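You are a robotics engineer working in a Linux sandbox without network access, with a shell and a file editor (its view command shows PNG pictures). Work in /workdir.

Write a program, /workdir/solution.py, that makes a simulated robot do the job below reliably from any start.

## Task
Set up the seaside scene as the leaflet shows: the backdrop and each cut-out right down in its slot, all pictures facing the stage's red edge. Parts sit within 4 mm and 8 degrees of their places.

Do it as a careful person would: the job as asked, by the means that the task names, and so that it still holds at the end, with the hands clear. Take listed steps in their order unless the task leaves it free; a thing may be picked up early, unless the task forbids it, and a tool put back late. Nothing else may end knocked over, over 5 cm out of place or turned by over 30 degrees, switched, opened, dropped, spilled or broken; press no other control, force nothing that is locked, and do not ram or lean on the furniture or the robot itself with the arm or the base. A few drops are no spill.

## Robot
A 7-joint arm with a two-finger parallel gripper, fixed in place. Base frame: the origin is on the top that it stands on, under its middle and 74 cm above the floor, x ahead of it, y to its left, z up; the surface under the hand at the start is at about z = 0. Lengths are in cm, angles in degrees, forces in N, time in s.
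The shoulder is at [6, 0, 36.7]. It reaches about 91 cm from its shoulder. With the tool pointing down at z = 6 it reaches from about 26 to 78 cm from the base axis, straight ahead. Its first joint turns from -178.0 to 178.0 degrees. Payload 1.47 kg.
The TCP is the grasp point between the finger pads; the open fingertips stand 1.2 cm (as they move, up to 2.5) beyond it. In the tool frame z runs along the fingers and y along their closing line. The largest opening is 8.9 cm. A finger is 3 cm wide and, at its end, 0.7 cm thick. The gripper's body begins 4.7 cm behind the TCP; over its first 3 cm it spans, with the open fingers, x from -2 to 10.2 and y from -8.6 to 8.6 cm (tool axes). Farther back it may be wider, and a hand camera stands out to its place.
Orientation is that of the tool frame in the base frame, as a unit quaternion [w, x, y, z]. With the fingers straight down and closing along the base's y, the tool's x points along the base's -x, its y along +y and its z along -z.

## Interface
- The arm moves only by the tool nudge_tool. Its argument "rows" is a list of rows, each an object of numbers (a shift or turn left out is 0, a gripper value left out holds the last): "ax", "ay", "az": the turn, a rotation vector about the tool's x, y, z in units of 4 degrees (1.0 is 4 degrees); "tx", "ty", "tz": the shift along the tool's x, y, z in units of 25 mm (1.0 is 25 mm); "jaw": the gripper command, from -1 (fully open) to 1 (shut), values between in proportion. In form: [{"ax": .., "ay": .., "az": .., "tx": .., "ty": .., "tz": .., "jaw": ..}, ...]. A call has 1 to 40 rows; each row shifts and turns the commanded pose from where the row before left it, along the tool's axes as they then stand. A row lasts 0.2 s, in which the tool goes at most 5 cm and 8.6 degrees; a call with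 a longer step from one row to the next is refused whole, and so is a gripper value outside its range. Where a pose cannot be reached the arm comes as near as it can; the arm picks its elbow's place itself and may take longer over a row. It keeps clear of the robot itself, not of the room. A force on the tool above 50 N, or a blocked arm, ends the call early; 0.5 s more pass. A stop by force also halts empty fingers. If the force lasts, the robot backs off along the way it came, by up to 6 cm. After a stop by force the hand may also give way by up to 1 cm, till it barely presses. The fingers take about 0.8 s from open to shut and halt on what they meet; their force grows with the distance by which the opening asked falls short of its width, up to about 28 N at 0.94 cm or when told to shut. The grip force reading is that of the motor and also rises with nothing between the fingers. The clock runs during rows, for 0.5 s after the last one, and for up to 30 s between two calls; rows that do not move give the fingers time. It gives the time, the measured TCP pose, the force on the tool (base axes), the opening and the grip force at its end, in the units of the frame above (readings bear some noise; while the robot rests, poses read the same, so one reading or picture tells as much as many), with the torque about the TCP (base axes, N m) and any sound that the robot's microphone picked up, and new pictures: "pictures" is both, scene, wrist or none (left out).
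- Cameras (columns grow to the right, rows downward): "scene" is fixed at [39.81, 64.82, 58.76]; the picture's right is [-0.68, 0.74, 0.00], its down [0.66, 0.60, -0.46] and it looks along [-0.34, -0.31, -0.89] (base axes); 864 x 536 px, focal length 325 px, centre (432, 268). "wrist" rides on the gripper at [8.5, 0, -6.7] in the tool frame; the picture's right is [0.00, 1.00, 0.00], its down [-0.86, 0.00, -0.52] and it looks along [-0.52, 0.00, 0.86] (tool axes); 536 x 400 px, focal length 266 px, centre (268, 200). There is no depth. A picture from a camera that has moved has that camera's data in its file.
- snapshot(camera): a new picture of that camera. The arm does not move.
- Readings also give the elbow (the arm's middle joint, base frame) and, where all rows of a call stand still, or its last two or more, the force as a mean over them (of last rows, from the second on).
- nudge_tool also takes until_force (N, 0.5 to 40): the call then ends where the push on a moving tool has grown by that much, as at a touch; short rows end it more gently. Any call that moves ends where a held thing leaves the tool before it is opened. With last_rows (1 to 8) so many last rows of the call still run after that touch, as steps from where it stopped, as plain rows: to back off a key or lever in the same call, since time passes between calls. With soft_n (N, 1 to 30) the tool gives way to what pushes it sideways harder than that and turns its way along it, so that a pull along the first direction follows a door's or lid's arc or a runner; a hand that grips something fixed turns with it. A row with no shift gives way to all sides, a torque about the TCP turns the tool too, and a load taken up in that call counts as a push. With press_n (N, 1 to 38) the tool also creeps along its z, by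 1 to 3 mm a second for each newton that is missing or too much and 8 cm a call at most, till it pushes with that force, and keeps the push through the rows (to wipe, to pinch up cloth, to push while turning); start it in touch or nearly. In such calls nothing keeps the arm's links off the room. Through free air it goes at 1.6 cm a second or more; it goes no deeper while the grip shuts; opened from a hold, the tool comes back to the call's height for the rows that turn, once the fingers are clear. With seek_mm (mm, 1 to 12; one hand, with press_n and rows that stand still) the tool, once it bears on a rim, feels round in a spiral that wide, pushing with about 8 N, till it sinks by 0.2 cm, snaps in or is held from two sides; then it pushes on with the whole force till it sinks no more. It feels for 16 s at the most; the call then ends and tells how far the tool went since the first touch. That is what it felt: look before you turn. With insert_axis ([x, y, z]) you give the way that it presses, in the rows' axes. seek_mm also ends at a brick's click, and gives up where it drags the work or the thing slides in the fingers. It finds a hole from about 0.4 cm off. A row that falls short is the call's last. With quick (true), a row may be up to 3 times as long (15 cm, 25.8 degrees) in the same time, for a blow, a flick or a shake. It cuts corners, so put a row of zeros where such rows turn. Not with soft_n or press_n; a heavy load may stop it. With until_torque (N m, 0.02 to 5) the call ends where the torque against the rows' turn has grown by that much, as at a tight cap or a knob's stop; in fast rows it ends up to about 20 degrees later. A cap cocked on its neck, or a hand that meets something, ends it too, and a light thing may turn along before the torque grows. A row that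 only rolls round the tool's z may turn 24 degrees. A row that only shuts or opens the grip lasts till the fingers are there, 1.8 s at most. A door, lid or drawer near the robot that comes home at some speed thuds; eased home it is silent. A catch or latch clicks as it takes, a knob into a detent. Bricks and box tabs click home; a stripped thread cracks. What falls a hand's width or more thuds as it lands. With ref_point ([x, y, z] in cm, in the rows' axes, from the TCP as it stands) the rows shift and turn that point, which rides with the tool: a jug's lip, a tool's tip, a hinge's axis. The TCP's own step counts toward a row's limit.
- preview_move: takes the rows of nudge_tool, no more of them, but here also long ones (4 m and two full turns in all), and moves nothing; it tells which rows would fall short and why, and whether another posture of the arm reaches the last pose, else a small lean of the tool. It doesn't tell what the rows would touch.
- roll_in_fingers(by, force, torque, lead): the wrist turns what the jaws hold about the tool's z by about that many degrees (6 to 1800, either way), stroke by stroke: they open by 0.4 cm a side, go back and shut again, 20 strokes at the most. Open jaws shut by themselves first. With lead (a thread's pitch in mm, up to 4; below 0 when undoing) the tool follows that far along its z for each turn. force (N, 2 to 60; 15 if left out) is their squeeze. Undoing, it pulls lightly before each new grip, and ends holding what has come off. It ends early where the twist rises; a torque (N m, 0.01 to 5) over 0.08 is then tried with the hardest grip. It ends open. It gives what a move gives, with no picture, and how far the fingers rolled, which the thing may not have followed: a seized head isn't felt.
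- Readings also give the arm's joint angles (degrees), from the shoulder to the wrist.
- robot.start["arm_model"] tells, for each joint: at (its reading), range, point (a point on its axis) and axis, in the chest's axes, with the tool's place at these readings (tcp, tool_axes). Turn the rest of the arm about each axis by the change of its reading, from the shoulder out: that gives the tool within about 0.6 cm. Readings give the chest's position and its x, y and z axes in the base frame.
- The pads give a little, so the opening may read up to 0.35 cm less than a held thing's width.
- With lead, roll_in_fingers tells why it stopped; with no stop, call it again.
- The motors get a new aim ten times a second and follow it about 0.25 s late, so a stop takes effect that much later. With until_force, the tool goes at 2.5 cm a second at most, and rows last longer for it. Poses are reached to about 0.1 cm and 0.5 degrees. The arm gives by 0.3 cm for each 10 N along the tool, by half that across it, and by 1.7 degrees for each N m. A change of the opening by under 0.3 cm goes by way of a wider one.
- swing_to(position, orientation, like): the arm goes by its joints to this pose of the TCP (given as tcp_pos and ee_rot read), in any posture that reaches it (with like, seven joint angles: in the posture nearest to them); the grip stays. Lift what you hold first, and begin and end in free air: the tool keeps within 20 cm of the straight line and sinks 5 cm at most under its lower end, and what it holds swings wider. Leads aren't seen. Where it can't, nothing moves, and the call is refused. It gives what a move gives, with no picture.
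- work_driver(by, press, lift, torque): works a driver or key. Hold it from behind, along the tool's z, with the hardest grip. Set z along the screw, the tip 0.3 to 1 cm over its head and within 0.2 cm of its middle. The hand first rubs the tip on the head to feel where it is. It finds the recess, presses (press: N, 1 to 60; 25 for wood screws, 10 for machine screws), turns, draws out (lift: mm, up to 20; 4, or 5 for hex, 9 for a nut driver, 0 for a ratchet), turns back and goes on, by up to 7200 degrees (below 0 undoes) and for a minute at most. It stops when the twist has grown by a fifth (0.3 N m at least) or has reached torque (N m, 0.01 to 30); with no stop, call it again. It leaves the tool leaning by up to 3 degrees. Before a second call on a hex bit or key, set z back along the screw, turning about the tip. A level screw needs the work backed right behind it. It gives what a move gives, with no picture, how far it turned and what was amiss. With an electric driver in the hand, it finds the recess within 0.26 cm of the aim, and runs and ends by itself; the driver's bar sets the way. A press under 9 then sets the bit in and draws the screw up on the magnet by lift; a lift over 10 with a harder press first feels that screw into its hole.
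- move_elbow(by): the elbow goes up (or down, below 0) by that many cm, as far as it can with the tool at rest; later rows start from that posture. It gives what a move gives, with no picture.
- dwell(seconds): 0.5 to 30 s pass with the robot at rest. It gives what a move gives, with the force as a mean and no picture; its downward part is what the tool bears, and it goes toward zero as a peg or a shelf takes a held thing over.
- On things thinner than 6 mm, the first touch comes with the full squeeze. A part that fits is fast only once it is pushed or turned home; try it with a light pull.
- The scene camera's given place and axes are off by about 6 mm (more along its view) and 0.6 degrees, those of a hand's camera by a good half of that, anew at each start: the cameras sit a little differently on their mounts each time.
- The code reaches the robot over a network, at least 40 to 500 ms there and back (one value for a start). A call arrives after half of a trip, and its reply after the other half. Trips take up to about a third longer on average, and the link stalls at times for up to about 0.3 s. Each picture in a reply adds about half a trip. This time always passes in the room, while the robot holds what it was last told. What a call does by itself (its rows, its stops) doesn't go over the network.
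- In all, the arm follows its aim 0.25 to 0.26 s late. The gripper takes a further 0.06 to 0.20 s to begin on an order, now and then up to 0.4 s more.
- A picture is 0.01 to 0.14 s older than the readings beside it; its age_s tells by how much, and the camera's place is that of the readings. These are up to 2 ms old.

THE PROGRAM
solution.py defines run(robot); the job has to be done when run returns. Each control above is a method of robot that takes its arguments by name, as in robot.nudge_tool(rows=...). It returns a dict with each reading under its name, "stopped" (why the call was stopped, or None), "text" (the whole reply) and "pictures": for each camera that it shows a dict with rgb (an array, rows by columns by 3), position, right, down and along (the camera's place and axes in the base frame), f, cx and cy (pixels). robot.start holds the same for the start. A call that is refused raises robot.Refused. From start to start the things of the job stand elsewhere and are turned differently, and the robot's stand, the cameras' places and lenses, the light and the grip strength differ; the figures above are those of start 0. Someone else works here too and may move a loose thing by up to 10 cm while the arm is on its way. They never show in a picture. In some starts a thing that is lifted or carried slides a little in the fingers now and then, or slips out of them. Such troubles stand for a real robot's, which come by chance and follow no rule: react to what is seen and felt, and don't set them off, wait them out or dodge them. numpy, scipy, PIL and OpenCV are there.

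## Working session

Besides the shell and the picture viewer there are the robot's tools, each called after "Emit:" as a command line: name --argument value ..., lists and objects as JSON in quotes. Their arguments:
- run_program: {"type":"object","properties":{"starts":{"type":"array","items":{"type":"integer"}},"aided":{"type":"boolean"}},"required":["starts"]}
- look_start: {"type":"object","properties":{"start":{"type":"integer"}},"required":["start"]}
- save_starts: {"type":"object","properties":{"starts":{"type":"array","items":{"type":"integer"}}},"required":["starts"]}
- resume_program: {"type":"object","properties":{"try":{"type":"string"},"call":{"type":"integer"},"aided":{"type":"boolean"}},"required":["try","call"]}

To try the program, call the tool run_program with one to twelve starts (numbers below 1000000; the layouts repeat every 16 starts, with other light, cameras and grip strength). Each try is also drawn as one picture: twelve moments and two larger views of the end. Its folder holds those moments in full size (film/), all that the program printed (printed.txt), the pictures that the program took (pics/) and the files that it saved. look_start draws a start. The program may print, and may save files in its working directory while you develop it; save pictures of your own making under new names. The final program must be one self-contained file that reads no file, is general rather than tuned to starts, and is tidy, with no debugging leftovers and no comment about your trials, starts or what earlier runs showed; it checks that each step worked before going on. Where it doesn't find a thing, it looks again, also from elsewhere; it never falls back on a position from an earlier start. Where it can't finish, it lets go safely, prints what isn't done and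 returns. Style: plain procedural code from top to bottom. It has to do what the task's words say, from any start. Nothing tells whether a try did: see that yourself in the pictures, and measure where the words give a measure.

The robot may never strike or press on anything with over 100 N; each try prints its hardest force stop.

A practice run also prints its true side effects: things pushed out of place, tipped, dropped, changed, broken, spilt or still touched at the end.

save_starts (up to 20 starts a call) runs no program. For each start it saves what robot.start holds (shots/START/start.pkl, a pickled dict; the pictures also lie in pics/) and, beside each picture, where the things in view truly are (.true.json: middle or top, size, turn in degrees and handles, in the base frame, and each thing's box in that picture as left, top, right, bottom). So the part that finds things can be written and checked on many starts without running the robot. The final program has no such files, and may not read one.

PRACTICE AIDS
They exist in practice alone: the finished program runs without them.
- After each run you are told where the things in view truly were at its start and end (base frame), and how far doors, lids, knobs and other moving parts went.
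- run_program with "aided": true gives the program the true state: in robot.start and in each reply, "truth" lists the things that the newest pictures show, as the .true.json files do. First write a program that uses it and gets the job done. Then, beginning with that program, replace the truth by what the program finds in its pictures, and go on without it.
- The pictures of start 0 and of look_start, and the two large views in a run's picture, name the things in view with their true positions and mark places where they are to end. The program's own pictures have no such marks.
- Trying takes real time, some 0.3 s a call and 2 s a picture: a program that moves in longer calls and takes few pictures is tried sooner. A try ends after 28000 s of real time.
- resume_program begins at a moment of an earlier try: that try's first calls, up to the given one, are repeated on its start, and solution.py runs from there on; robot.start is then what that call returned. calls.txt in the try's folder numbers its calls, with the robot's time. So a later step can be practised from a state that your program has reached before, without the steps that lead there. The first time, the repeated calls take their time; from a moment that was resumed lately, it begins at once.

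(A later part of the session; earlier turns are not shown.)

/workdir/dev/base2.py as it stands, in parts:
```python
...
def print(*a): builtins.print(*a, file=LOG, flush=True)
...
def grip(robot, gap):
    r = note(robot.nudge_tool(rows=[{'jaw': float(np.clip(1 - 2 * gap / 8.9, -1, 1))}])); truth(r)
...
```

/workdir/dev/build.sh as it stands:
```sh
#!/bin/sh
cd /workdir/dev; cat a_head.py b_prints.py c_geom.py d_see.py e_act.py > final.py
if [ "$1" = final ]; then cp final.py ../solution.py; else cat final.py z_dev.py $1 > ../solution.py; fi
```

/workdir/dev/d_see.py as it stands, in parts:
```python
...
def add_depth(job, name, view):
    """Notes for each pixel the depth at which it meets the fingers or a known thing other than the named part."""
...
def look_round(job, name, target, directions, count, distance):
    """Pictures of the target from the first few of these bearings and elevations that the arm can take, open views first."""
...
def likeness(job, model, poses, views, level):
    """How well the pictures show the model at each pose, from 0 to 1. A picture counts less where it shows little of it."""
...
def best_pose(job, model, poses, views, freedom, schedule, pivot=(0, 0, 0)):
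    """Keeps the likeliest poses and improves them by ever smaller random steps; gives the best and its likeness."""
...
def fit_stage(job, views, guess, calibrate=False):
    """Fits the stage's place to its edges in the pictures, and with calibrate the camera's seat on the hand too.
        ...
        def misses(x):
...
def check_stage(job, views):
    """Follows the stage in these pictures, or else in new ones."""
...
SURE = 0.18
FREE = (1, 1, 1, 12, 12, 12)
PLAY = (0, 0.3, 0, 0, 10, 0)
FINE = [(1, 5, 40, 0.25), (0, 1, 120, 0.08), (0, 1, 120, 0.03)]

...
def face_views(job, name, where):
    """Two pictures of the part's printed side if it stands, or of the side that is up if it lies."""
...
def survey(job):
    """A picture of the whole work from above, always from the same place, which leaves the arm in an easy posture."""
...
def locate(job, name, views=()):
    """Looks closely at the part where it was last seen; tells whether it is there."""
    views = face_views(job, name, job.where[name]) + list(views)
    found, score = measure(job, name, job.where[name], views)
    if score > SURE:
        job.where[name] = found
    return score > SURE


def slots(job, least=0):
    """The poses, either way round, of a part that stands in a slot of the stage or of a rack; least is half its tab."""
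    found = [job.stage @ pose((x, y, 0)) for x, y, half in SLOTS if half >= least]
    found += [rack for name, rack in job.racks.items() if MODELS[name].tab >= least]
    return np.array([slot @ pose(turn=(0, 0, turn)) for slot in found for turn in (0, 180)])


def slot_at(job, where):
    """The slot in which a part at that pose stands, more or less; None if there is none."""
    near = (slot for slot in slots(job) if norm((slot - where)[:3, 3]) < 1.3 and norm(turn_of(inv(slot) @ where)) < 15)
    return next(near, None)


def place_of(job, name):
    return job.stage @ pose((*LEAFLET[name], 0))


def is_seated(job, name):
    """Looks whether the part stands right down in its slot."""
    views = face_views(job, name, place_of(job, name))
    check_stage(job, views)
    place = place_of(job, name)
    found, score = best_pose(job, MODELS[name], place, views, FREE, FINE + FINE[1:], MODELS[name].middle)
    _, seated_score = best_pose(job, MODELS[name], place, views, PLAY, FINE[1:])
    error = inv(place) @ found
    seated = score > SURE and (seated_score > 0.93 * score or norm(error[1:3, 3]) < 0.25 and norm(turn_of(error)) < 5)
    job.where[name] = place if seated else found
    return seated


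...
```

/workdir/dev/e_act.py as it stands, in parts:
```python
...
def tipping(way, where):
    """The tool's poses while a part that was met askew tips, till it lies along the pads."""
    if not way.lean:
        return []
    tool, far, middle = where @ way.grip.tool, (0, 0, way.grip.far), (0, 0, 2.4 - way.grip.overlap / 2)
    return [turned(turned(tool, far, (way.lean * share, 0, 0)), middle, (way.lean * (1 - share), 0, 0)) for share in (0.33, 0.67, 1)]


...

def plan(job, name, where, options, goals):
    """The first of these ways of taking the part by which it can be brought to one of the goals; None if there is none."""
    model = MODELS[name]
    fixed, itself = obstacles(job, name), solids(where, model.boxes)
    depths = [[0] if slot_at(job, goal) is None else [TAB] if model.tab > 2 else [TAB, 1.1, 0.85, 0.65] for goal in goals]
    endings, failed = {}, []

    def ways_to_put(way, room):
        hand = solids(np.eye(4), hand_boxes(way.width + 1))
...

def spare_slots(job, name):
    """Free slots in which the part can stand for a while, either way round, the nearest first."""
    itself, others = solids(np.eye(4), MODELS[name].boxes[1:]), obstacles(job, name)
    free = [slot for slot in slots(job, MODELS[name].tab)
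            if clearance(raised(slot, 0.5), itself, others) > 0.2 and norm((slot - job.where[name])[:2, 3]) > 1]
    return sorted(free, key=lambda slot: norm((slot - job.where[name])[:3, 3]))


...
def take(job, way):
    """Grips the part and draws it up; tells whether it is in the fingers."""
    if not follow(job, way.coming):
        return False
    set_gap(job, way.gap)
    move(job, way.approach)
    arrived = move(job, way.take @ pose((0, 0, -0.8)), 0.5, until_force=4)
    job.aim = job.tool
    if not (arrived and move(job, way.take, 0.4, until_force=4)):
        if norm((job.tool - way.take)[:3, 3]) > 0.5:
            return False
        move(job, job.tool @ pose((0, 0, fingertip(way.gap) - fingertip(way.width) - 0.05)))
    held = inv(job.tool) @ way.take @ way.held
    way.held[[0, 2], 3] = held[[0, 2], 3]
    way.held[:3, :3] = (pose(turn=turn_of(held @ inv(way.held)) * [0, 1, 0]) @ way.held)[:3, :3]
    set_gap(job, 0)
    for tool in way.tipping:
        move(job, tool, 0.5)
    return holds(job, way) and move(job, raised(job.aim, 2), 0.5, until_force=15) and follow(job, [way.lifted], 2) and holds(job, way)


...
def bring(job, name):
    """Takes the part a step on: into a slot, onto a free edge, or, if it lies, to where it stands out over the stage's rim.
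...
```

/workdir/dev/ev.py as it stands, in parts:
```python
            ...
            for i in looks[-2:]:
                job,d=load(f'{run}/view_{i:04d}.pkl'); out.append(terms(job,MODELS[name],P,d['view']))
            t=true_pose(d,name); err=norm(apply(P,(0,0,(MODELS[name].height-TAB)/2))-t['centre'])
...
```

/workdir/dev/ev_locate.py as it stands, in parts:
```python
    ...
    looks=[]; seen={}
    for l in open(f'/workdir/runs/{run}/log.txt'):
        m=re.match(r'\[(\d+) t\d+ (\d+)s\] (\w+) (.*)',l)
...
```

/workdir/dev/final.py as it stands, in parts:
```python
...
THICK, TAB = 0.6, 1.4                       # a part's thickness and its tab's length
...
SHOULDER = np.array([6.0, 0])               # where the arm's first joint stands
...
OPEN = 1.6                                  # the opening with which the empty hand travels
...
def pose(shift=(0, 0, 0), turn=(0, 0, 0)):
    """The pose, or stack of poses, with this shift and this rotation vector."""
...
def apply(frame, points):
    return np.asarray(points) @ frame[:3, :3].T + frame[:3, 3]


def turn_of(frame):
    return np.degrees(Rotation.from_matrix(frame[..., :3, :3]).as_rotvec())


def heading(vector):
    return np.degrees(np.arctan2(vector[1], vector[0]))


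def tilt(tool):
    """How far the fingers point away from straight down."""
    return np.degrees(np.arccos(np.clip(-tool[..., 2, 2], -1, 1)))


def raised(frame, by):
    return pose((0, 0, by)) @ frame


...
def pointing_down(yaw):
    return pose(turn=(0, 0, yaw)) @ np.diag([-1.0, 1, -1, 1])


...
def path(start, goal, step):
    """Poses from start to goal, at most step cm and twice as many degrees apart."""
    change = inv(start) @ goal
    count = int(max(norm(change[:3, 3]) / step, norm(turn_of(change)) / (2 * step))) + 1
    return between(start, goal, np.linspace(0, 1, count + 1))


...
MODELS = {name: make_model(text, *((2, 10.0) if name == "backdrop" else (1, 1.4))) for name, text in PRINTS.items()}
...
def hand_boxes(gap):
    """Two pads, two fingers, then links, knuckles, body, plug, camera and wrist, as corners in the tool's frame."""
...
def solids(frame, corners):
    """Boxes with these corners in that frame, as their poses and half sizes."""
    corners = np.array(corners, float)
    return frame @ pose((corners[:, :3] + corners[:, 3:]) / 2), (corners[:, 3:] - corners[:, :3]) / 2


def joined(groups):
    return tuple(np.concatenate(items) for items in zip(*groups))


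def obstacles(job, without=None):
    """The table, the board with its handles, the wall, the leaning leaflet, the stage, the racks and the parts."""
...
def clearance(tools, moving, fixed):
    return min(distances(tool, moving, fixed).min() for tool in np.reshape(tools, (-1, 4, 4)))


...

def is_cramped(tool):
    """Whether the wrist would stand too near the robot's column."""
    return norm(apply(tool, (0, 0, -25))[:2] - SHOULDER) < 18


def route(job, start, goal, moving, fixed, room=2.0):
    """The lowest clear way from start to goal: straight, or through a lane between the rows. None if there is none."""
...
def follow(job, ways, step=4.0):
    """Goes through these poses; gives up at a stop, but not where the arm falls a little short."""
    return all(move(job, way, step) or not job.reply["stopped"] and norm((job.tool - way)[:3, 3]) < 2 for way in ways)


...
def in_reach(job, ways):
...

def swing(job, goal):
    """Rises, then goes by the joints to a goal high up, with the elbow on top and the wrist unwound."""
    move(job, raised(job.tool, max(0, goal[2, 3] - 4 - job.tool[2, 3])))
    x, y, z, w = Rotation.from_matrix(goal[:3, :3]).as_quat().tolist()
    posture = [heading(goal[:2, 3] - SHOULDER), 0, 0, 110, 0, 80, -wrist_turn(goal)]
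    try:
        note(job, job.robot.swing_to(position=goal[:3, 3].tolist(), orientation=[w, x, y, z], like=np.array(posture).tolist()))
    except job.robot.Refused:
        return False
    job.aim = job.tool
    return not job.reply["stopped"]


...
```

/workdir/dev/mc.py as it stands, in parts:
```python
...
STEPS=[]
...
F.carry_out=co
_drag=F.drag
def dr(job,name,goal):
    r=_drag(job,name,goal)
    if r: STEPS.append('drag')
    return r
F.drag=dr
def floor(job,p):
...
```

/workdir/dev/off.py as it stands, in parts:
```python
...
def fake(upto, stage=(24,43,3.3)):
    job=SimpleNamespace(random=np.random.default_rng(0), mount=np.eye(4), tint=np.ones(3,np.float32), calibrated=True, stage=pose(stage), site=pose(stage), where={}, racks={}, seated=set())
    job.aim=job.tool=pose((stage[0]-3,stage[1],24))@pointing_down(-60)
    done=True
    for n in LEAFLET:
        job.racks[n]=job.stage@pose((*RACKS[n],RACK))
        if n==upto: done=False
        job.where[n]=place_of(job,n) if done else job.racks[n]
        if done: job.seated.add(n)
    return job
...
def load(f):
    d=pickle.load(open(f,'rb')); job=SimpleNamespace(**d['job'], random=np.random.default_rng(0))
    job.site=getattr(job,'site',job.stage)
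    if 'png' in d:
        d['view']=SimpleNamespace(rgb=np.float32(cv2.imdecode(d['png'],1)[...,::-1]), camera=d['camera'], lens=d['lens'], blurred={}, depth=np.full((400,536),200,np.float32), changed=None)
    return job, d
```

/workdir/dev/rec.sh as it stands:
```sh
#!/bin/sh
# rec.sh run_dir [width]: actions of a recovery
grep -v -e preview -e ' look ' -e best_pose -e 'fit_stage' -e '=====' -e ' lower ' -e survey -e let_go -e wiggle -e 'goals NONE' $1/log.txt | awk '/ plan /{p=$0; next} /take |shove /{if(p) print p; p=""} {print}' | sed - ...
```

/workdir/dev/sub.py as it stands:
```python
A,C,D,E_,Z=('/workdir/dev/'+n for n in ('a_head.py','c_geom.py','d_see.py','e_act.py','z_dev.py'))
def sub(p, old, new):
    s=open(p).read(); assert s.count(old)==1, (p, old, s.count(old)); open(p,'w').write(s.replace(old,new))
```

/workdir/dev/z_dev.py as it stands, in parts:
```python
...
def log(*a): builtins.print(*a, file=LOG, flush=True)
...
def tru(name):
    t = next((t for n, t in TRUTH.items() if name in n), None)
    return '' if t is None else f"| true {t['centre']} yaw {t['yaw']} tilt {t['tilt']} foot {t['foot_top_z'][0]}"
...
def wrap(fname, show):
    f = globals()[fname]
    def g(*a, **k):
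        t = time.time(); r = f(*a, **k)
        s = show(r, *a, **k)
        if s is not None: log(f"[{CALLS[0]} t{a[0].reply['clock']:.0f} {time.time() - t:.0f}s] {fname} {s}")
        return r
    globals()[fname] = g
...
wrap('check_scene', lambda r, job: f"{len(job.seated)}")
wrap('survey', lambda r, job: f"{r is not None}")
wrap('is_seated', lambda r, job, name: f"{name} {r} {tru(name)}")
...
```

View /workdir/runs/030_start2/film.png

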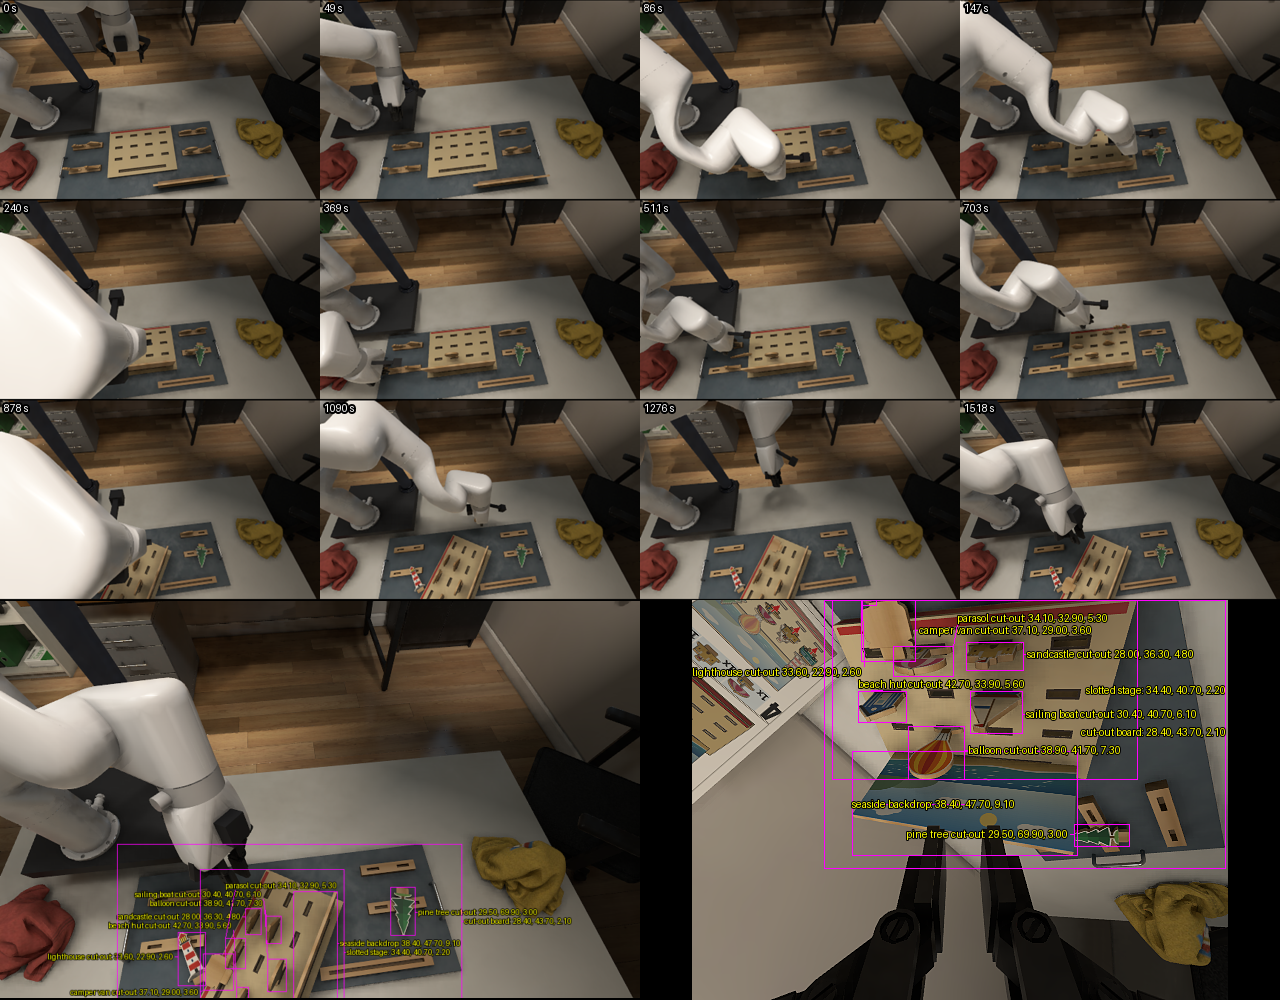

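```bash
cd /workdir; awk -F'[][ ]' '$2>=606 && $2<=822' runs/030_start2/log.txt | grep -v -e best_pose -e 'goals NONE' | sed -e 's/  */ /g' -e 's/stopped in row/row/' | cut -c1-250 | tail -32; grep -n -B1 -A1 -e swing runs/030_start2/calls.txt | awk -F'[ :-]' '$2>800 && $2<825'
```

```text
[710 t835 2s] look [16.97 39.5 6.14] b-0 e65 d32 NONE
[714 t835 3s] look [16.97 39.5 6.14] b-65 e30 d24 NONE
[718 t835 3s] look [16.97 39.5 6.14] b-65 e30 d32 NONE
[722 t835 3s] look [16.97 39.5 6.14] b65 e30 d24 NONE
[726 t835 2s] look [16.97 39.5 6.14] b65 e30 d32 NONE
[730 t835 2s] look [23.97 42.99 3.39] b-0 e75 d34 NONE
[734 t835 2s] look [23.97 42.99 3.39] b-60 e65 d34 NONE
[738 t835 2s] look [23.97 42.99 3.39] b60 e65 d34 NONE
[738 t835 55s] is_seated parasol False | true [17.0, 39.5, 5.3] yaw -90.0 tilt 0 foot 1.9
[742 t835 3s] look [16.97 39.5 6.14] b-0 e40 d24 NONE
[746 t835 3s] look [16.97 39.5 6.14] b-0 e40 d32 NONE
[750 t835 2s] look [16.97 39.5 6.14] b30 e58 d24 NONE
[754 t835 3s] look [16.97 39.5 6.14] b30 e58 d32 NONE
[758 t835 3s] look [16.97 39.5 6.14] b-30 e58 d24 NONE
[762 t835 3s] look [16.97 39.5 6.14] b-30 e58 d32 NONE
[766 t835 3s] look [16.97 39.5 6.14] b-40 e35 d24 NONE
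[770 t835 3s] look [16.97 39.5 6.14] b-40 e35 d32 NONE
[774 t835 2s] look [16.97 39.5 6.14] b40 e35 d24 NONE
[778 t835 2s] look [16.97 39.5 6.14] b40 e35 d32 NONE
[782 t835 3s] look [16.97 39.5 6.14] b-55 e45 d24 NONE
[786 t835 3s] look [16.97 39.5 6.14] b-55 e45 d32 NONE
[790 t835 2s] look [16.97 39.5 6.14] b55 e45 d24 NONE
[794 t835 2s] look [16.97 39.5 6.14] b55 e45 d32 NONE
[798 t835 2s] look [16.97 39.5 6.14] b-0 e65 d24 NONE
[802 t835 2s] look [16.97 39.5 6.14] b-0 e65 d32 NONE
[806 t835 3s] look [16.97 39.5 6.14] b-65 e30 d24 NONE
[810 t835 3s] look [16.97 39.5 6.14] b-65 e30 d32 NONE
[814 t835 2s] look [16.97 39.5 6.14] b65 e30 d24 NONE
[818 t835 3s] look [16.97 39.5 6.14] b65 e30 d32 NONE
[818 t835 52s] locate parasol False [16.97 39.5 5.44] [-7. -3.5 0. ] r[-0. -0. 0.] | true [17.0, 39.5, 5.3] yaw -90.0 tilt 0 foot 1.9
[819 t873 1s] move STOP [16.87 33.63 12.34] want [16.86 33.63 34.38] F [1.2, 0.2, 0.0] gap 1.61 
[821 t878 0s] fit_stage False [23.97 42.99 3.39] r[-0. -0. -0.1] | true [34.4, 40.7, 2.2] yaw -
819-819 873.4 s nudge_tool
820:820 877.2 s swing_to
821-821 878.1 s nudge_tool
```

```bash
cd /workdir; awk -F'[][ ]' '/^\[/{n=$2} n>=606 && n<=660' runs/030_start2/log.txt | grep -v -e best_pose -e 'goals NONE' -e fit_stage | sed -e 's/  */ /g' -e 's/stopped in row/row/' -e 's/ (1 is at the shoulder)//' | cut -c1-290 | head -24; awk -F'[][ ]' '/^\[/{n=$2} n>=814 && n<=818' runs/030_start2/log.txt | grep preview | cut -c1-200 | head -3
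```

```text
[606 t784 3s] look [15.2 53.64 5.77] b28 e58 d24 tcp [13.47 46.79 20.08]
[606 t784 21s] locate parasol True [14.91 52.92 6.02] [-9.08 7.84 2.38] r[-82.9 1. 0.5] | true [15.0, 52.8, 6.0] yaw -90.0 tilt 83 foot 2.7
[606 t784 91s] search parasol True around [14.89 39.54 17.84] | true [15.0, 52.8, 6.0] yaw -90.0 tilt 83 foot 2.7
[609 t792 6s] survey True
 preview would fall short: row 4, 5, 6, 7, 8, 9 (row 4: the arm is stretched; short by 1.8 cm and 6.0 degrees; no clear posture reaches the
 preview would fall short: row 4, 5, 6, 7, 8, 9 (row 4: the arm is stretched; short by 4.0 cm and 14.0 degrees; no clear posture reaches th
 preview would fall short: row 4, 5, 6, 7, 8, 9 (row 4: the arm is stretched; short by 1.5 cm and 5.0 degrees; no clear posture reaches the
 preview would fall short: row 4, 5, 6, 7, 8, 9 (row 4: the arm is stretched; short by 3.8 cm and 14.0 degrees; no clear posture reaches th
 preview would fall short: row 5, 6, 7, 8, 9 (row 5: the arm is stretched; short by 4.4 cm and 16.0 degrees; no clear posture reaches the l
 preview would fall short: row 5, 6, 7, 8, 9 (row 5: the arm is stretched; short by 3.9 cm and 14.0 degrees; no clear posture reaches the l
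 preview would fall short: row 10, 11, 12, 13, 14, 15, 16 (row 10: the arm is stretched; short by 1.2 cm and 11.0 degrees; no clear posture
 preview would fall short: row 10, 11, 12, 13, 14, 15, 16 (row 10: the arm is stretched; short by 1.1 cm and 10.0 degrees; no clear posture
 preview would fall short: row 11, 12, 13, 14, 15, 16 (row 11: the arm is stretched; short by 2.6 cm and 24.0 degrees; no clear posture rea
 preview would fall short: row 11, 12, 13, 14, 15, 16 (row 11: the arm is stretched; short by 2.4 cm and 23.0 degrees; no clear posture rea
[621 t792 13s] plan parasol 14926 opts 1 goals grip [-0. -1.6 5.84] kind [ 60 -90 0] w 0.6 tilt 23 depth 0.65 goal [-7. -3.5 0. ] r[-0. -0. -0.] carry [[15.0, 56.5, 16.1], [16.9, 37.9, 16.1], [16.9, 37.9, 13.1]]
[630 t810 14s] take True gap 0.62 | true [14.9, 53.0, 9.1] yaw -81.0 tilt 83 foot 5.8
[635 t821 4s] move STOP [15.76 37.87 10.59] want [15.74 37.95 9.58] F [0.8, -0.9, 1.0] gap 0.62 row 11: the force on the tool changed by as much as was ask
[635 t821 4s] lower [15.77 39.46 4.79] r[-0.1 -0.1 -0.2] gap 0.62 F [0.8, -0.9, 1.0]
[636 t822 7s] feel_tab FELT tab [15.89 39.39 4.81] mid [15.88 39.41 8.26] r[-0.21 -0.17 -0.19] | true [15.9, 39.4, 8.2] yaw -90.0 tilt 1 foot 4.7
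[639 t826 2s] lower [16.98 39.46 5.17] r[-0. -0.1 -0.3] gap 0.62 F [0.0, -0.3, -1.2]
[640 t827 2s] lower [16.97 39.56 4.1 ] r[-0. 0.1 0. ] gap 0.62 F [0.2, 0.3, 0.7]
[640 t827 5s] push_in depth 0.69 of 0.65 gap 0.62
[640 t827 15s] insert parasol True
[645 t834 1s] move STOP [16.87 33.63 12.34] want [16.91 33.6 15.39] F [0.4, 0.4, 0.1] gap 1.61 
      preview would fall short: row 1, 2, 3, 4 (row 1: the arm would meet the robot's body; short by 0.8 cm and 0.0 degrees; no clear posture re
      preview would fall short: row 1, 2, 3, 4 (row 1: the arm would meet the robot's body; short by 8.8 cm and 16.0 degrees; no clear posture r
      preview would fall short: row 1, 2, 3, 4, 5 (row 1: the arm would meet the robot's body; short by 3.3 cm and 0.0 degrees; no clear posture
```

```bash
cd /workdir; for s in 5 19 9; do echo "--- $s"; grep -B14 'check_scene' runs/030_start$s/log.txt | grep -e best_pose -e is_seated | head -10 | sed -e 's/  */ /g' | cut -d' ' -f5- | cut -c1-100; done; for f in runs/030_*/log.txt runs/027_*/log.txt; do grep -B1 'is_seated.*True' $f | grep best_pose | sed -e 's/.*best_pose \(...\).* r\[ *\([^ ]*\) *\([^ ]*\) .*/\1 \3/' | tr '\n' ' '; echo; done; grep -h -o 'is_seated.*True.*tilt [1-9].*' runs/0[123]*/log.txt | cut -c1-100
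```

```text
--- 5
sailing boat [27.13 41.57 3.35] r[ 0. 0. -0.3] 0.160
sailing boat [27.03 41.53 3.42] r[-0.9 -0.6 -0.9] 0.205
sailing boat [26.99 41.6 3.35] r[ 0. 0.3 -0.1] 0.186
sailing boat True | true [27.1, 41.6, 6.1] yaw -90.0 tilt 0 foot 1.9
sandcastle [21.99 41.58 3.35] r[ 0. 2.5 -0.1] 0.172
sandcastle [22.28 41.56 3.2 ] r[ 0.2 -0.3 -0.7] 0.318
sandcastle [22.16 41.54 3.35] r[-0. -0.1 -0.2] 0.298
sandcastle True | true [22.0, 41.5, 4.8] yaw -90.0 tilt 0 foot 1.9
backdrop [37.08 38.01 3.35] r[ 0. 1.5 -0.2] 0.502
balloon [32.06 34.5 3.35] r[ 0. 1.4 -0.2] 0.409
--- 19
camper van [16.96 38.39 3.38] r[ 0. -0.6 0.1] 0.374
camper van True | true [17.0, 38.4, 4.7] yaw -90.0 tilt 0 foot 1.9
backdrop [31.97 27.89 3.38] r[-0. 1.3 0.1] 0.478
balloon [26.98 24.45 3.38] r[-0. 1.5 0.1] 0.429
beach hut [21.99 17.55 3.38] r[ 0. -0.2 0.1] 0.316
camper van [16.95 38.43 3.38] r[ 0. -0.3 0.1] 0.255
lighthouse [26.95 38.51 3.38] r[ 0. -0. 0.1] 0.360
parasol [16.98 24.53 3.38] r[-0. 0.7 0.1] 0.260
pine tree [26.99 17.48 3.38] r[-0. 0.6 0.1] 0.307
sailing boat [21.97 31.42 3.38] r[ 0. -0.2 0.1] 0.219
--- 9
camper van True | true [17.1, 53.4, 4.7] yaw -90.0 tilt 3 foot 1.9
backdrop [32.06 42.94 3.34] r[-0. -1.5 -0.1] 0.517
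balloon [27.05 39.48 3.34] r[ 0. 0.8 -0.1] 0.440
beach hut [22.04 32.46 3.34] r[-0. -0.2 -0.1] 0.340
camper van [17.08 53.44 3.34] r[ 0. 3.6 -0.1] 0.319
lighthouse [27.08 53.46 3.34] r[ 0. 0.1 -0.1] 0.407
parasol [17.05 39.42 3.34] r[ 0. 0. -0.1] 0.291
pine tree [27.04 32.52 3.34] r[ 0. 0.6 -0.1] 0.323
sailing boat [22.06 46.49 3.34] r[-0. -0.3 -0.1] 0.215
sandcastle [17.06 46.41 3.34] r[ 0. 0.1 -0.1] 0.228
bac 0.6 pin 0.4 bal 0.6 lig 0. bea -0.2 sai -0.4 par 0.8 cam -0.6 
bac 0.3 bal 1. bea -0.2 sai 0.1 san 0.6 par 0.4 sai 0.3 
bac 0.2 pin 0.6 bal 1. lig 0.2 bea 0.1 sai 0.4 san 0.4 par 1. sai 0.3 san -0.1 sai -0.1 
bac 0.5 pin 0.4 bal 0.3 lig -0. bea -0.4 sai -0.3 san 0.2 par 0.4 cam 3.2 
bac 0.3 pin -0.2 bal 0.6 lig 0. bea 0.1 sai -0.7 par 0.1 cam -0.7 
bac 0.4 pin -0.2 bal 0.4 bea 0.2 sai -0.6 san 0.8 par 1.1 cam 0.2 
bac 0.4 pin 0.3 bal 1.2 lig 0.2 bea 0.1 sai -0.7 san 0. par 0.5 cam -0.2 
is_seated balloon True | true [26.9, 39.5, 7.3] yaw -90.0 tilt 1 foot 1.9
is_seated balloon True | true [26.8, 39.5, 7.3] yaw -90.0 tilt 3 foot 1.9
is_seated balloon True | true [26.8, 39.5, 7.3] yaw -90.0 tilt 2 foot 1.9
is_seated backdrop True | true [31.8, 43.0, 9.1] yaw -90.0 tilt 2 foot 1.9
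is_seated backdrop True | true [32.2, 43.0, 9.1] yaw -90.0 tilt 2 foot 1.9
is_seated camper van True | true [17.1, 53.4, 4.7] yaw -90.0 tilt 3 foot 1.9
```

```bash
cd /workdir; sed -n '/===== camper van/,/TIME/p' runs/030_start5/log.txt > /tmp/x/log.txt; sh dev/rec.sh /tmp/x 200 | sed -n '4,30p'; echo; sed -n '/===== pine tree/,/RESULT/p' runs/030_start2/log.txt | grep -v -e preview -e ' look ' -e fit_stage| sed -n '/DROP/,$p' | sed -e 's/  */ /g' | cut -c1-190 | head -20
```

```text
DROP camper van move at [-7.14 10.55 6.8 ] gap 0.0
644 bring camper van [22.11 48.68 17.15]
650 locate camper van False [23.63 59.51 4.12] [-5.54 21.47 -0.6 ] | true [18.0, 58.9, 1.4] y170.0 t90 f1.1
677 locate camper van True [18.06 58.9 1.45] [-11.33 19.45 -1.9 ] r[-76.1 -64.6 -76.1] | true [18.0, 58.9, 1.4] y170.0 t90 f1.1
677 search camper van True around [22.11 48.68 17.15] | true [18.0, 58.9, 1.4] y170.0 t90 f1.1
697 move STOP [17.89 58.98 4.41] want [18.03 58.72 4.21] F [-0.4, -0.1, 0.3] gap 6.94 stop
692 plan camper van 3 goals grip [ 1.96 0 1.2 ] kind [0 0] w 5.7 t0 depth 0 goal [-7.82 -8. 0.3 ] r[ 0 -90 0.]
697 take False gap 6.94 | true [18.0, 58.9, 1.4] y170.0 t90 f1.1
703 bring camper van [18.03 59.84 2.45]
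709 locate camper van True [18.09 58.93 1.45] [-11.33 19.5 -1.9 ] r[-76.1 -64.6 -76.1] | true [18.0, 58.9, 1.4] y170.0 t90 f1.1
730 move STOP [18.03 58.77 4.53] want [18.06 58.76 4.21] F [-0.2, -1.1, 1.0] gap 6.95 stop
725 plan camper van 3 goals grip [ 1.96 0 1.2 ] kind [0 0] w 5.7 t0 depth 0 goal [-7.82 -8. 0.3 ] r[ 0 -90 -0.]
730 take False gap 6.95 | true [18.0, 58.9, 1.4] y170.0 t90 f1.1
736 bring camper van [18.18 59.63 2.57]
742 locate camper van True [18.05 58.92 1.45] [-11.33 19.51 -1.9 ] r[-76.2 -64.6 -76.2] | true [18.0, 58.9, 1.4] y170.0 t90 f1.1
763 move STOP [18.02 58.8 4.52] want [18.02 58.74 4.21] F [0.0, 0.4, 0.5] gap 6.84 stop
758 plan camper van 3 goals grip [ 1.96 0 1.2 ] kind [0 0] w 5.7 t0 depth 0 goal [-7.82 -8. 0.3 ] r[ 0 -90 0.]
763 take False gap 6.84 | true [18.0, 58.9, 1.4] y170.0 t90 f1.1
769 bring camper van [18.17 59.66 2.56]
775 locate camper van True [18.11 58.92 1.45] [-11.3 19.5 -1.9] r[-76.1 -64.6 -76.1] | true [18.0, 58.9, 1.4] y170.0 t90 f1.1
796 move STOP [18.22 58.62 4.6 ] want [18.08 58.75 4.21] F [-0.2, -0.1, 1.6] gap 6.84 stop
791 plan camper van 3 goals grip [ 1.96 0 1.2 ] kind [0 0] w 5.7 t0 depth 0 goal [-7.82 -8. 0.3 ] r[ 0 -90 -0.]
796 take False gap 6.84 | true [18.0, 58.9, 1.4] y170.0 t90 f1.1
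802 bring camper van [18.37 59.48 2.64]
808 locate camper van True [18.06 58.93 1.45] [-11.35 19.52 -1.9 ] r[-76.1 -64.6 -76.1] | true [18.0, 58.9, 1.4] y170.0 t90 f1.1
830 move STOP [17.87 58.7 3.8 ] want [18.03 58.76 3.41] F [-0.5, 0.3, 0.7] gap 6.85 stop
824 plan camper van 3 goals grip [ 1.96 0 1.2 ] kind [0 0] w 5.7 t0 depth 0 goal [-7.82 -8. 0.3 ] r[ 0 -90 -0.]

DROP pine tree move at [ 1.93 12.25 13.07] gap 0.0
[105 t159 5s] let_go 0.6
[105 t159 33s] bring pine tree [25.97 55.46 19.7 ]
[111 t167 1s] best_pose pine tree [26.18 69.05 2.79] r[-0. -0. -0.2] 0.083
[111 t167 1s] best_pose pine tree [26.34 70.38 2.26] r[20.9 8.5 4.9] 0.192
[111 t167 10s] locate pine tree True [26.94 69.07 5.72] [ 2.31 27.34 -1.13] r[20.9 8.6 5. ] | true [28.9, 69.2, 3.0] yaw -104.0 tilt 90 foot 2.7
[114 t174 4s] survey True
[114 t174 7s] plan pine tree 16758 opts 1 goals NONE
[117 t174 6s] plan pine tree 16758 opts 28 goals grip [-0. 1.82 7.4 ] kind [-12 -90 0] w 0.6 tilt 12 depth 1.4 goal [ 3.59 29.01 -0.6 ] r[ 0. -0. 180.] carry [[24.0, 69.5, 15.2], [24.0, 69.9
[124 t194 9s] take False gap 0.0 | true [28.9, 69.2, 3.0] yaw -104.0 tilt 90 foot 2.7
[130 t203 7s] let_go 0.6
[130 t203 29s] bring pine tree [27.03 68.82 6.35]
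[136 t210 1s] best_pose pine tree [27.99 70.33 0.62] r[ 20.9 -5.2 -17.3] 0.244
[136 t210 12s] locate pine tree True [27.46 69.07 4.11] [ 3.98 27.32 -2.77] r[ 20.9 -5.1 -17.2] | true [28.9, 69.2, 3.0] yaw -104.0 tilt 90 foot 2.7
[139 t216 7s] survey True
[139 t216 12s] plan pine tree 16046 opts 1 goals NONE
[216 t216 112s] plan pine tree 16046 opts 28 goals NONE
[285 t216 91s] plan pine tree 16046 opts 12 goals NONE
[285 t216 217s] bring pine tree None
RESULT pine tree False
```

```bash
cd /workdir; cat > /tmp/a.py <<'E'
from sub import *
s=open(C).read()
i=s.index('def swing(')
s=s[:i]+'''def rise(job, height):
    """Goes up to that height: straight, or else away from the column with the fingers turning down."""
    hand, fixed = solids(np.eye(4), hand_boxes(OPEN)), obstacles(job)
    outward = pose(turn=(0, 0, heading(job.tool[:2, 3] - SHOULDER)))[:3, 0]
    upright = pose(job.tool[:3, 3]) @ pointing_down(heading(-job.tool[:3, 0]))
    for out, tool in product((0, 6, 14), (job.tool, upright)):
        goal = pose(out * outward) @ raised(tool, max(0, height - tool[2, 3]))
        if clearance(path(job.tool, goal, 1.5)[1:], hand, fixed) > 0 and in_reach(job, [goal]) and follow(job, [goal]):
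            return True
    return False


def swing(job, goal):
    """Rises clear of the work, then goes by the joints to a goal high up, with the elbow on top and the wrist unwound."""
    if job.tool[2, 3] < goal[2, 3] - 5 and not rise(job, goal[2, 3] - 4):
        return False
'''+s[s.index('    x, y, z, w = Rotation.from_matrix(goal[:3, :3])'):]
s=s.replace('''def raised(frame, by):''','''def is_near(one, other, distance):
    return norm((one - other)[:3, 3]) < distance and norm(turn_of(inv(one) @ other)) < 15


def raised(frame, by):''')
open(C,'w').write(s)
sub(D, '''    near = (slot for slot in slots(job) if norm((slot - where)[:3, 3]) < 1.3 and norm(turn_of(inv(slot) @ where)) < 15)
    return next(near, None)
''', '''    return next((slot for slot in slots(job) if is_near(slot, where, 1.3)), None)
''')
sub(D, '''    if score > SURE:
        job.where[name] = found
    return score > SURE
''', '''    there = score > SURE and (len(views) > 3 or is_near(found, job.where[name], 2))
    if there:
        job.where[name] = found
    return there
''')
s=open(D).read()
i=s.index('def is_seated(')
s=s[:i]+'''def in_own_slot(job, name, views):
    """How well the pictures show the part in its slot, and how far its middle leans out of place there."""
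    model, leaning = MODELS[name], place_of(job, name) @ pose(turn=np.arange(-5, 5.1, 0.5)[:, None] * [0, 1, 0])
    found, score = best_pose(job, model, leaning, views, (0, 0.3, 0, 0, 10, 0), FINE[1:])
    return score, abs(apply(inv(place_of(job, name)) @ found, model.face.mean(0))[0])


def is_seated(job, name):
    """Looks whether the part stands upright and right down in its slot."""
    views = face_views(job, name, place_of(job, name))
    check_stage(job, views)
    place = place_of(job, name)
    found, score = best_pose(job, MODELS[name], place, views, FREE, FINE + FINE[1:], MODELS[name].middle)
    slot_score, lean = in_own_slot(job, name, views)
    error = inv(place) @ found
    down = slot_score > 0.93 * score or norm(error[1:3, 3]) < 0.25 and norm(turn_of(error)) < 5
    seated = score > SURE and down and lean < 0.33
    job.where[name] = place if seated else found
    return seated


def check_scene(job):
    """Looks at the whole scene once more, and closely at any part that doesn't plainly stand upright in its slot."""
    directions = [(heading(job.stage[:3, 0]) + turn, 50) for turn in (0, -30, 30, -55, 55)]
    views = look_round(job, None, apply(job.stage, (0, 0, 4)), directions, 2, 32)
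    check_stage(job, views)
    for name in sorted(job.seated):
        for view in views:
            add_depth(job, name, view)
        score, lean = in_own_slot(job, name, views)
        if (score < SURE or lean > 0.28) and not is_seated(job, name):
            job.seated.remove(name)
'''
s=s.replace("PLAY = (0, 0.3, 0, 0, 10, 0)\n","")
open(D,'w').write(s)
sub(Z, "wrap('survey',", "wrap('in_own_slot', lambda r, job, name, views: f\"{name} {r[0]:.3f} lean {r[1]:.2f} {tru(name)}\")\nwrap('rise', lambda r, job, h: None if r else 'False')\nwrap('survey',")
E
dev/py /tmp/a.py; dev/build.sh final; cat > /tmp/b.py <<'E'
from off import *
import re
for run in ['030_start5','030_start9','030_start19','030_start2']:
    L=open(f'/workdir/runs/{run}/log.txt').read().split('\n')
    n=[int(re.match(r'\[(\d+)',l).group(1)) for l in L if 'check_scene' in l][0]
    ids=[int(re.match(r'\[(\d+)',l).group(1)) for l in L if ' look ' in l and 'e50 d32' in l and 'tcp' in l][:2]
    vs=[load(f'/workdir/runs/{run}/view_{i:04d}.pkl') for i in ids]; job=vs[-1][0]; views=[d['view'] for _,d in vs]; T=vs[-1][1]['truth']
    fit_stage(job,views,job.stage)
    out=[]
    for name in sorted(job.seated):
        for v in views: add_depth(job,name,v)
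        s,l=in_own_slot(job,name,views); t=next(t for k,t in T.items() if name in k)
        out.append(f"{name[:4]} {s:.2f} {l:.2f}/t{t['tilt']}")
    print(run,' | '.join(out))
for f in sorted(glob.glob('/workdir/runs/0[23]*/log.txt')):
    L=open(f).read().split('\n'); out=[]
    for k,l in enumerate(L):
        if 'is_seated backdrop True' in l:
            ids=[int(re.match(r'\[(\d+)',x).group(1)) for x in L[:k] if ' look ' in x and 'tcp' in x][-2:]
            vs=[load(f.replace('log.txt',f'view_{i:04d}.pkl')) for i in ids]; job=vs[-1][0]; views=[d['view'] for _,d in vs]
            if not hasattr(job,'camera'): continue
            fit_stage(job,views,job.stage)
            for v in views: add_depth(job,'backdrop',v)
            s,le=in_own_slot(job,'backdrop',views); print(f"{s:.2f} {le:.2f}/{l[l.find('tilt'):][5:6]}",end=' | ')
E
dev/py /tmp/b.py
```

```text
030_start5 back 0.51 0.16/t3 | ball 0.40 0.15/t0 | beac 0.25 0.01/t0 | ligh 0.33 0.00/t0 | para 0.22 0.02/t0 | pine 0.27 0.04/t0 | sail 0.16 0.00/t0 | sand 0.20 0.00/t0
030_start9 back 0.52 0.17/t0 | ball 0.44 0.08/t0 | beac 0.34 0.01/t0 | camp 0.32 0.12/t3 | ligh 0.41 0.01/t0 | para 0.29 0.00/t0 | pine 0.32 0.04/t0 | sail 0.21 0.01/t0 | sand 0.23 0.00/t0
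030_start19 back 0.50 0.19/t0 | ball 0.43 0.13/t0 | beac 0.32 0.01/t0 | camp 0.25 0.01/t0 | ligh 0.36 0.00/t0 | para 0.26 0.03/t0 | pine 0.31 0.04/t0 | sail 0.22 0.01/t0
030_start2 back 0.50 0.22/t0 | ball 0.42 0.11/t0 | beac 0.28 0.01/t0 | para 0.20 0.02/t0 | sail 0.18 0.00/t0 | sand 0.19 0.02/t0
0.50 0.06/ | 0.50 0.04/ | 0.51 0.05/0 | 0.54 0.03/0 | 0.46 0.21/0 | 0.46 0.21/0 | 0.49 0.04/0 | 0.50 0.03/0 | 0.52 0.05/0 | 0.48 0.22/0 | 0.49 0.03/0 | 0.47 0.31/2 | 0.49 0.25/0 | 0.46 0.05/0 | 0.51 0.03/0 | 0.46 0.05/0 | 0.50 0.04/0 | 0.48 0.07/0 | 0.48 0.03/0 | 0.46 0.03/0 | 0.50 0.05/0 | 
```

```bash
cd /workdir; cat > /tmp/b.py <<'E'
from off import *
import re
for run in ['030_start5','030_start9','030_start19','027_start3','027_start4','027_start7']:
    L=open(f'/workdir/runs/{run}/log.txt').read().split('\n')
    ids=[int(re.match(r'\[(\d+)',l).group(1)) for l in L if 'survey True' in l][2::3]
    out=[]
    for i in ids:
        job,d=load(f'/workdir/runs/{run}/view_{i:04d}.pkl'); v=d['view']; t=next(t for k,t in d['truth'].items() if 'backdrop' in k)
        fit_stage(job,[v],job.stage); add_depth(job,'backdrop',v)
        m=MODELS['backdrop']; ls=np.arange(-5,5.1,0.25); sc=likeness(job,m,place_of(job,'backdrop')@pose(turn=ls[:,None]*[0,1,0]),[v],0)
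        out.append(f"{ls[sc.argmax()]:.1f}({sc.max():.2f})/t{t['tilt']}")
    print(run,' '.join(out))
E
dev/py /tmp/b.py
```

```text
030_start5 2.8(0.15)/t2 3.2(0.18)/t3 3.5(0.19)/t3 3.2(0.18)/t3 3.5(0.19)/t3 3.5(0.18)/t3 3.5(0.18)/t3
030_start9 0.5(0.16)/t0 0.5(0.14)/t0 0.5(0.14)/t0 0.2(0.14)/t0 0.2(0.14)/t0 0.5(0.15)/t0
030_start19 0.5(0.12)/t0 0.5(0.12)/t0 0.5(0.14)/t0 0.5(0.13)/t0 0.5(0.14)/t0
027_start3 0.2(0.14)/t0 0.2(0.13)/t0 0.2(0.14)/t0 0.2(0.14)/t0 0.5(0.14)/t0
027_start4 0.5(0.12)/t0 0.5(0.12)/t0 0.5(0.12)/t0 0.5(0.12)/t0 0.5(0.12)/t0 0.5(0.12)/t0
027_start7 0.5(0.12)/t0 0.8(0.13)/t0 0.5(0.12)/t0 0.5(0.12)/t0 0.5(0.12)/t0 0.5(0.12)/t0
```

```bash
cd /workdir; cat > /tmp/a.py <<'E'
from sub import *
s=open(D).read()
i=s.index('def in_own_slot(')
s=s[:i]+'''def is_seated(job, name):
    """Looks whether the part stands right down in its slot."""
    views = face_views(job, name, place_of(job, name))
    check_stage(job, views)
    place = place_of(job, name)
    found, score = best_pose(job, MODELS[name], place, views, FREE, FINE + FINE[1:], MODELS[name].middle)
    _, seated_score = best_pose(job, MODELS[name], place, views, PLAY, FINE[1:])
    error = inv(place) @ found
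    seated = score > SURE and (seated_score > 0.93 * score or norm(error[1:3, 3]) < 0.25 and norm(turn_of(error)) < 5)
    job.where[name] = place if seated else found
    return seated


def backdrop_lean(job):
    """How far the backdrop leans in its slot, as seen from above."""
    view, leans = survey(job), np.arange(-5, 5.1, 0.25)
    if view is None:
        return 0
    poses = place_of(job, "backdrop") @ pose(turn=leans[:, None] * [0, 1, 0])
    add_depth(job, "backdrop", view)
    return abs(leans[likeness(job, MODELS["backdrop"], poses, [view], 0).argmax()])


def check_scene(job):
    """Looks at the whole scene once more, and closely at any part that doesn't plainly show in its slot."""
    if "backdrop" in job.seated and backdrop_lean(job) > 2.9:
        job.seated.remove("backdrop")
    directions = [(heading(job.stage[:3, 0]) + turn, 50) for turn in (0, -30, 30, -55, 55)]
    views = look_round(job, None, apply(job.stage, (0, 0, 4)), directions, 2, 32)
    for name in sorted(job.seated):
        for view in views:
            add_depth(job, name, view)
        _, score = best_pose(job, MODELS[name], place_of(job, name), views, PLAY, FINE[1:])
        if score < SURE and not is_seated(job, name):
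            job.seated.remove(name)
'''
s=s.replace("FREE = (1, 1, 1, 12, 12, 12)\n","FREE = (1, 1, 1, 12, 12, 12)\nPLAY = (0, 0.3, 0, 0, 10, 0)\n")
open(D,'w').write(s)
s=open(Z).read()
i=s.index("wrap('in_own_slot'"); j=s.index("wrap('rise'")
s=s[:i]+"wrap('backdrop_lean', lambda r, job: f\"{r} {tru('backdrop')}\")\n"+s[j:]
open(Z,'w').write(s)
s=open(E_).read()
i=s.index('def plan('); j=s.index('def spare_slots(')
s=s[:i]+'''def fits(way, tools, gap, fixed):
    """Whether the hand is clear at these poses; to span a part that lies, the fingertips may graze what it lies on."""
    return clearance(raised(np.array(tools), 0.4 * (way.width > THICK)), solids(np.eye(4), hand_boxes(gap)), fixed) > 0.25


def plan(job, name, where, options, goals):
    """The first of these ways of taking the part by which it can be brought to one of the goals; None if there is none."""
    model = MODELS[name]
    fixed, itself = obstacles(job, name), solids(where, model.boxes)
    depths = [[0] if slot_at(job, goal) is None else [TAB] if model.tab > 2 else [TAB, 1.1, 0.85, 0.65] for goal in goals]
    endings, failed = {}, []

    def ways_to_put(way):
        for goal, choice in zip(goals, depths):
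            puts = ((goal, depth, raised(goal, choice[0] - depth) @ way.grip.tool) for depth in choice)
            yield from islice((put for put in puts if is_handy(put[2]) and fits(way, put[2], way.width + 1, fixed)), 1)

    for way in options:
        if failed.count(way.kind) > 1 or len(failed) > 80 or endings.get(id(way.grip)) == [] or not is_handy(way.take) \\
                or any(is_near(way.take, miss, 0.5) for miss in job.misses) or not fits(way, way.take, way.gap, fixed):
            continue
        if id(way.grip) not in endings:
            endings[id(way.grip)] = list(islice(ways_to_put(way), 3))
        hand = solids(np.eye(4), hand_boxes(way.gap))
        way.held, way.tipping = inv(way.grip.tool), tipping(way, where)
        way.approach = way.take @ pose((0, 0, -5.5 if way.width == THICK else -3))
        if not endings[id(way.grip)] or not fits(way, [*path(way.approach, way.take, 2), *way.tipping], way.gap, fixed) \\
                or clearance(way.take, (hand[0][4:], hand[1][4:]), itself) < 0.2:
            continue
        last = (way.tipping or [way.take])[-1]
        way.lifted = raised(last, max(3, job.stage[2, 3] + 2.5 - apply(last @ way.held, model.rim)[:, 2].min()))
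        way.coming = route(job, job.aim, way.approach, hand, joined([fixed, itself]))
        taking = [way.take, last, way.lifted]
        if way.coming is not None and in_reach(job, way.coming + taking):
            for way.goal, way.depth, put in endings[id(way.grip)]:
                load = joined([solids(np.eye(4), hand_boxes(way.width)), solids(way.held, model.boxes)])
                way.carrying = route(job, way.lifted, raised(put, way.depth + 2.5), load, fixed, 0.8)
                leaving = [put, put @ pose((0, 0, -5)), raised(put @ pose((0, 0, -5)), 6)]
                if way.carrying is not None and in_reach(job, way.coming + taking + way.carrying + leaving):
                    return way
        failed.append(way.kind)
    return None


'''+s[j:]
open(E_,'w').write(s)
sub(C, '''def is_cramped(tool):
    """Whether the wrist would stand too near the robot's column."""
    return norm(apply(tool, (0, 0, -25))[:2] - SHOULDER) < 18
''','''def is_handy(tool):
    """Whether the fingers don't point up and the wrist keeps away from the robot's column."""
    return tilt(tool) < 95 and norm(apply(tool, (0, 0, -25))[:2] - SHOULDER) > 18
''')
sub(E_, '''        if norm((job.tool - way.take)[:3, 3]) > 0.5:
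            return False
''','''        if norm((job.tool - way.take)[:3, 3]) > 0.5:
            job.misses.append(way.take)
            return False
''')
sub(E_, "where={}, racks={}, seated=set())", "where={}, racks={}, seated=set(), misses=[])")
sub('/workdir/dev/off.py', "where={}, racks={}, seated=set())", "where={}, racks={}, seated=set(), misses=[])")
sub('/workdir/dev/off.py', "    job.site=getattr(job,'site',job.stage)\n", "    job.site=getattr(job,'site',job.stage); job.misses=getattr(job,'misses',[])\n")
sub('/workdir/dev/mc.py', '''_drag=F.drag
def dr(job,name,goal):
    r=_drag(job,name,goal)
    if r: STEPS.append('drag')
    return r
F.drag=dr''', '''_drag=F.shove
F.set_gap=lambda *a: None
def dr(job,name,goal):
    r=_drag(job,name,goal)
    if r: STEPS.append('shove'); job.where[name]=goal
    return r
F.shove=dr''')
E
dev/py /tmp/a.py; dev/build.sh final; cat > /tmp/b.py <<'E'
from mc import *
for f in [sorted(glob.glob('/workdir/runs/030_start5/plan_*'))[i] for i in (-6,)]+glob.glob('/workdir/runs/030_start2/plan_040*')+glob.glob('/workdir/runs/030_start19/plan_056*'):
    job,d=load(f); name=d['name']; STEPS.clear(); t=time.time()
    w0=inv(job.stage)@job.where[name]
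    for i in range(4):
        if bring(job,name) is None or np.allclose(job.where[name],place_of(job,name)): break
    print(f[-28:],name,apply(w0,MODELS[name].middle),'up',w0[:3,2],'n',w0[:3,0],STEPS,round(time.time()-t))
E
dev/py /tmp/b.py; (dev/py dev/mc.py 1 flat0 flat1 edge > /tmp/mc1.txt &  dev/py dev/mc.py 2 flat0 flat1 edge > /tmp/mc2.txt; wait); cat /tmp/mc1.txt /tmp/mc2.txt | grep -c OK; grep -h NO /tmp/mc1.txt /tmp/mc2.txt | cut -c1-150
```

```text
uns/030_start5/plan_0680.pkl camper van [-11.03  21.51  -1.9 ] up [0.16 0.99 0.  ] n [-0. -0.  1.] ['span[270, 0]>rest', 'pinch[0, -90, 31]>slot'] 14
uns/030_start2/plan_0402.pkl lighthouse [  0.82 -19.3    0.17] up [-0.   -0.92 -0.4 ] n [ 1. -0.  0.] [] 14
ns/030_start19/plan_0566.pkl sandcastle [ -2.26 -18.78  -0.31] up [ 0.02 -0.71 -0.7 ] n [1.   0.03 0.  ] [] 16
47
NO  lighthou flat1 [3.7 6.4 0.5] up [ 1.  0. -0.] 148s 
NO  lighthou edge [  4.8 -12.6   1.6] up [ 0.  -1.  -0.2] 20s 
NO  lighthou edge [4.  2.5 1.6] up [ 0.  -1.  -0.2] 70s 
```

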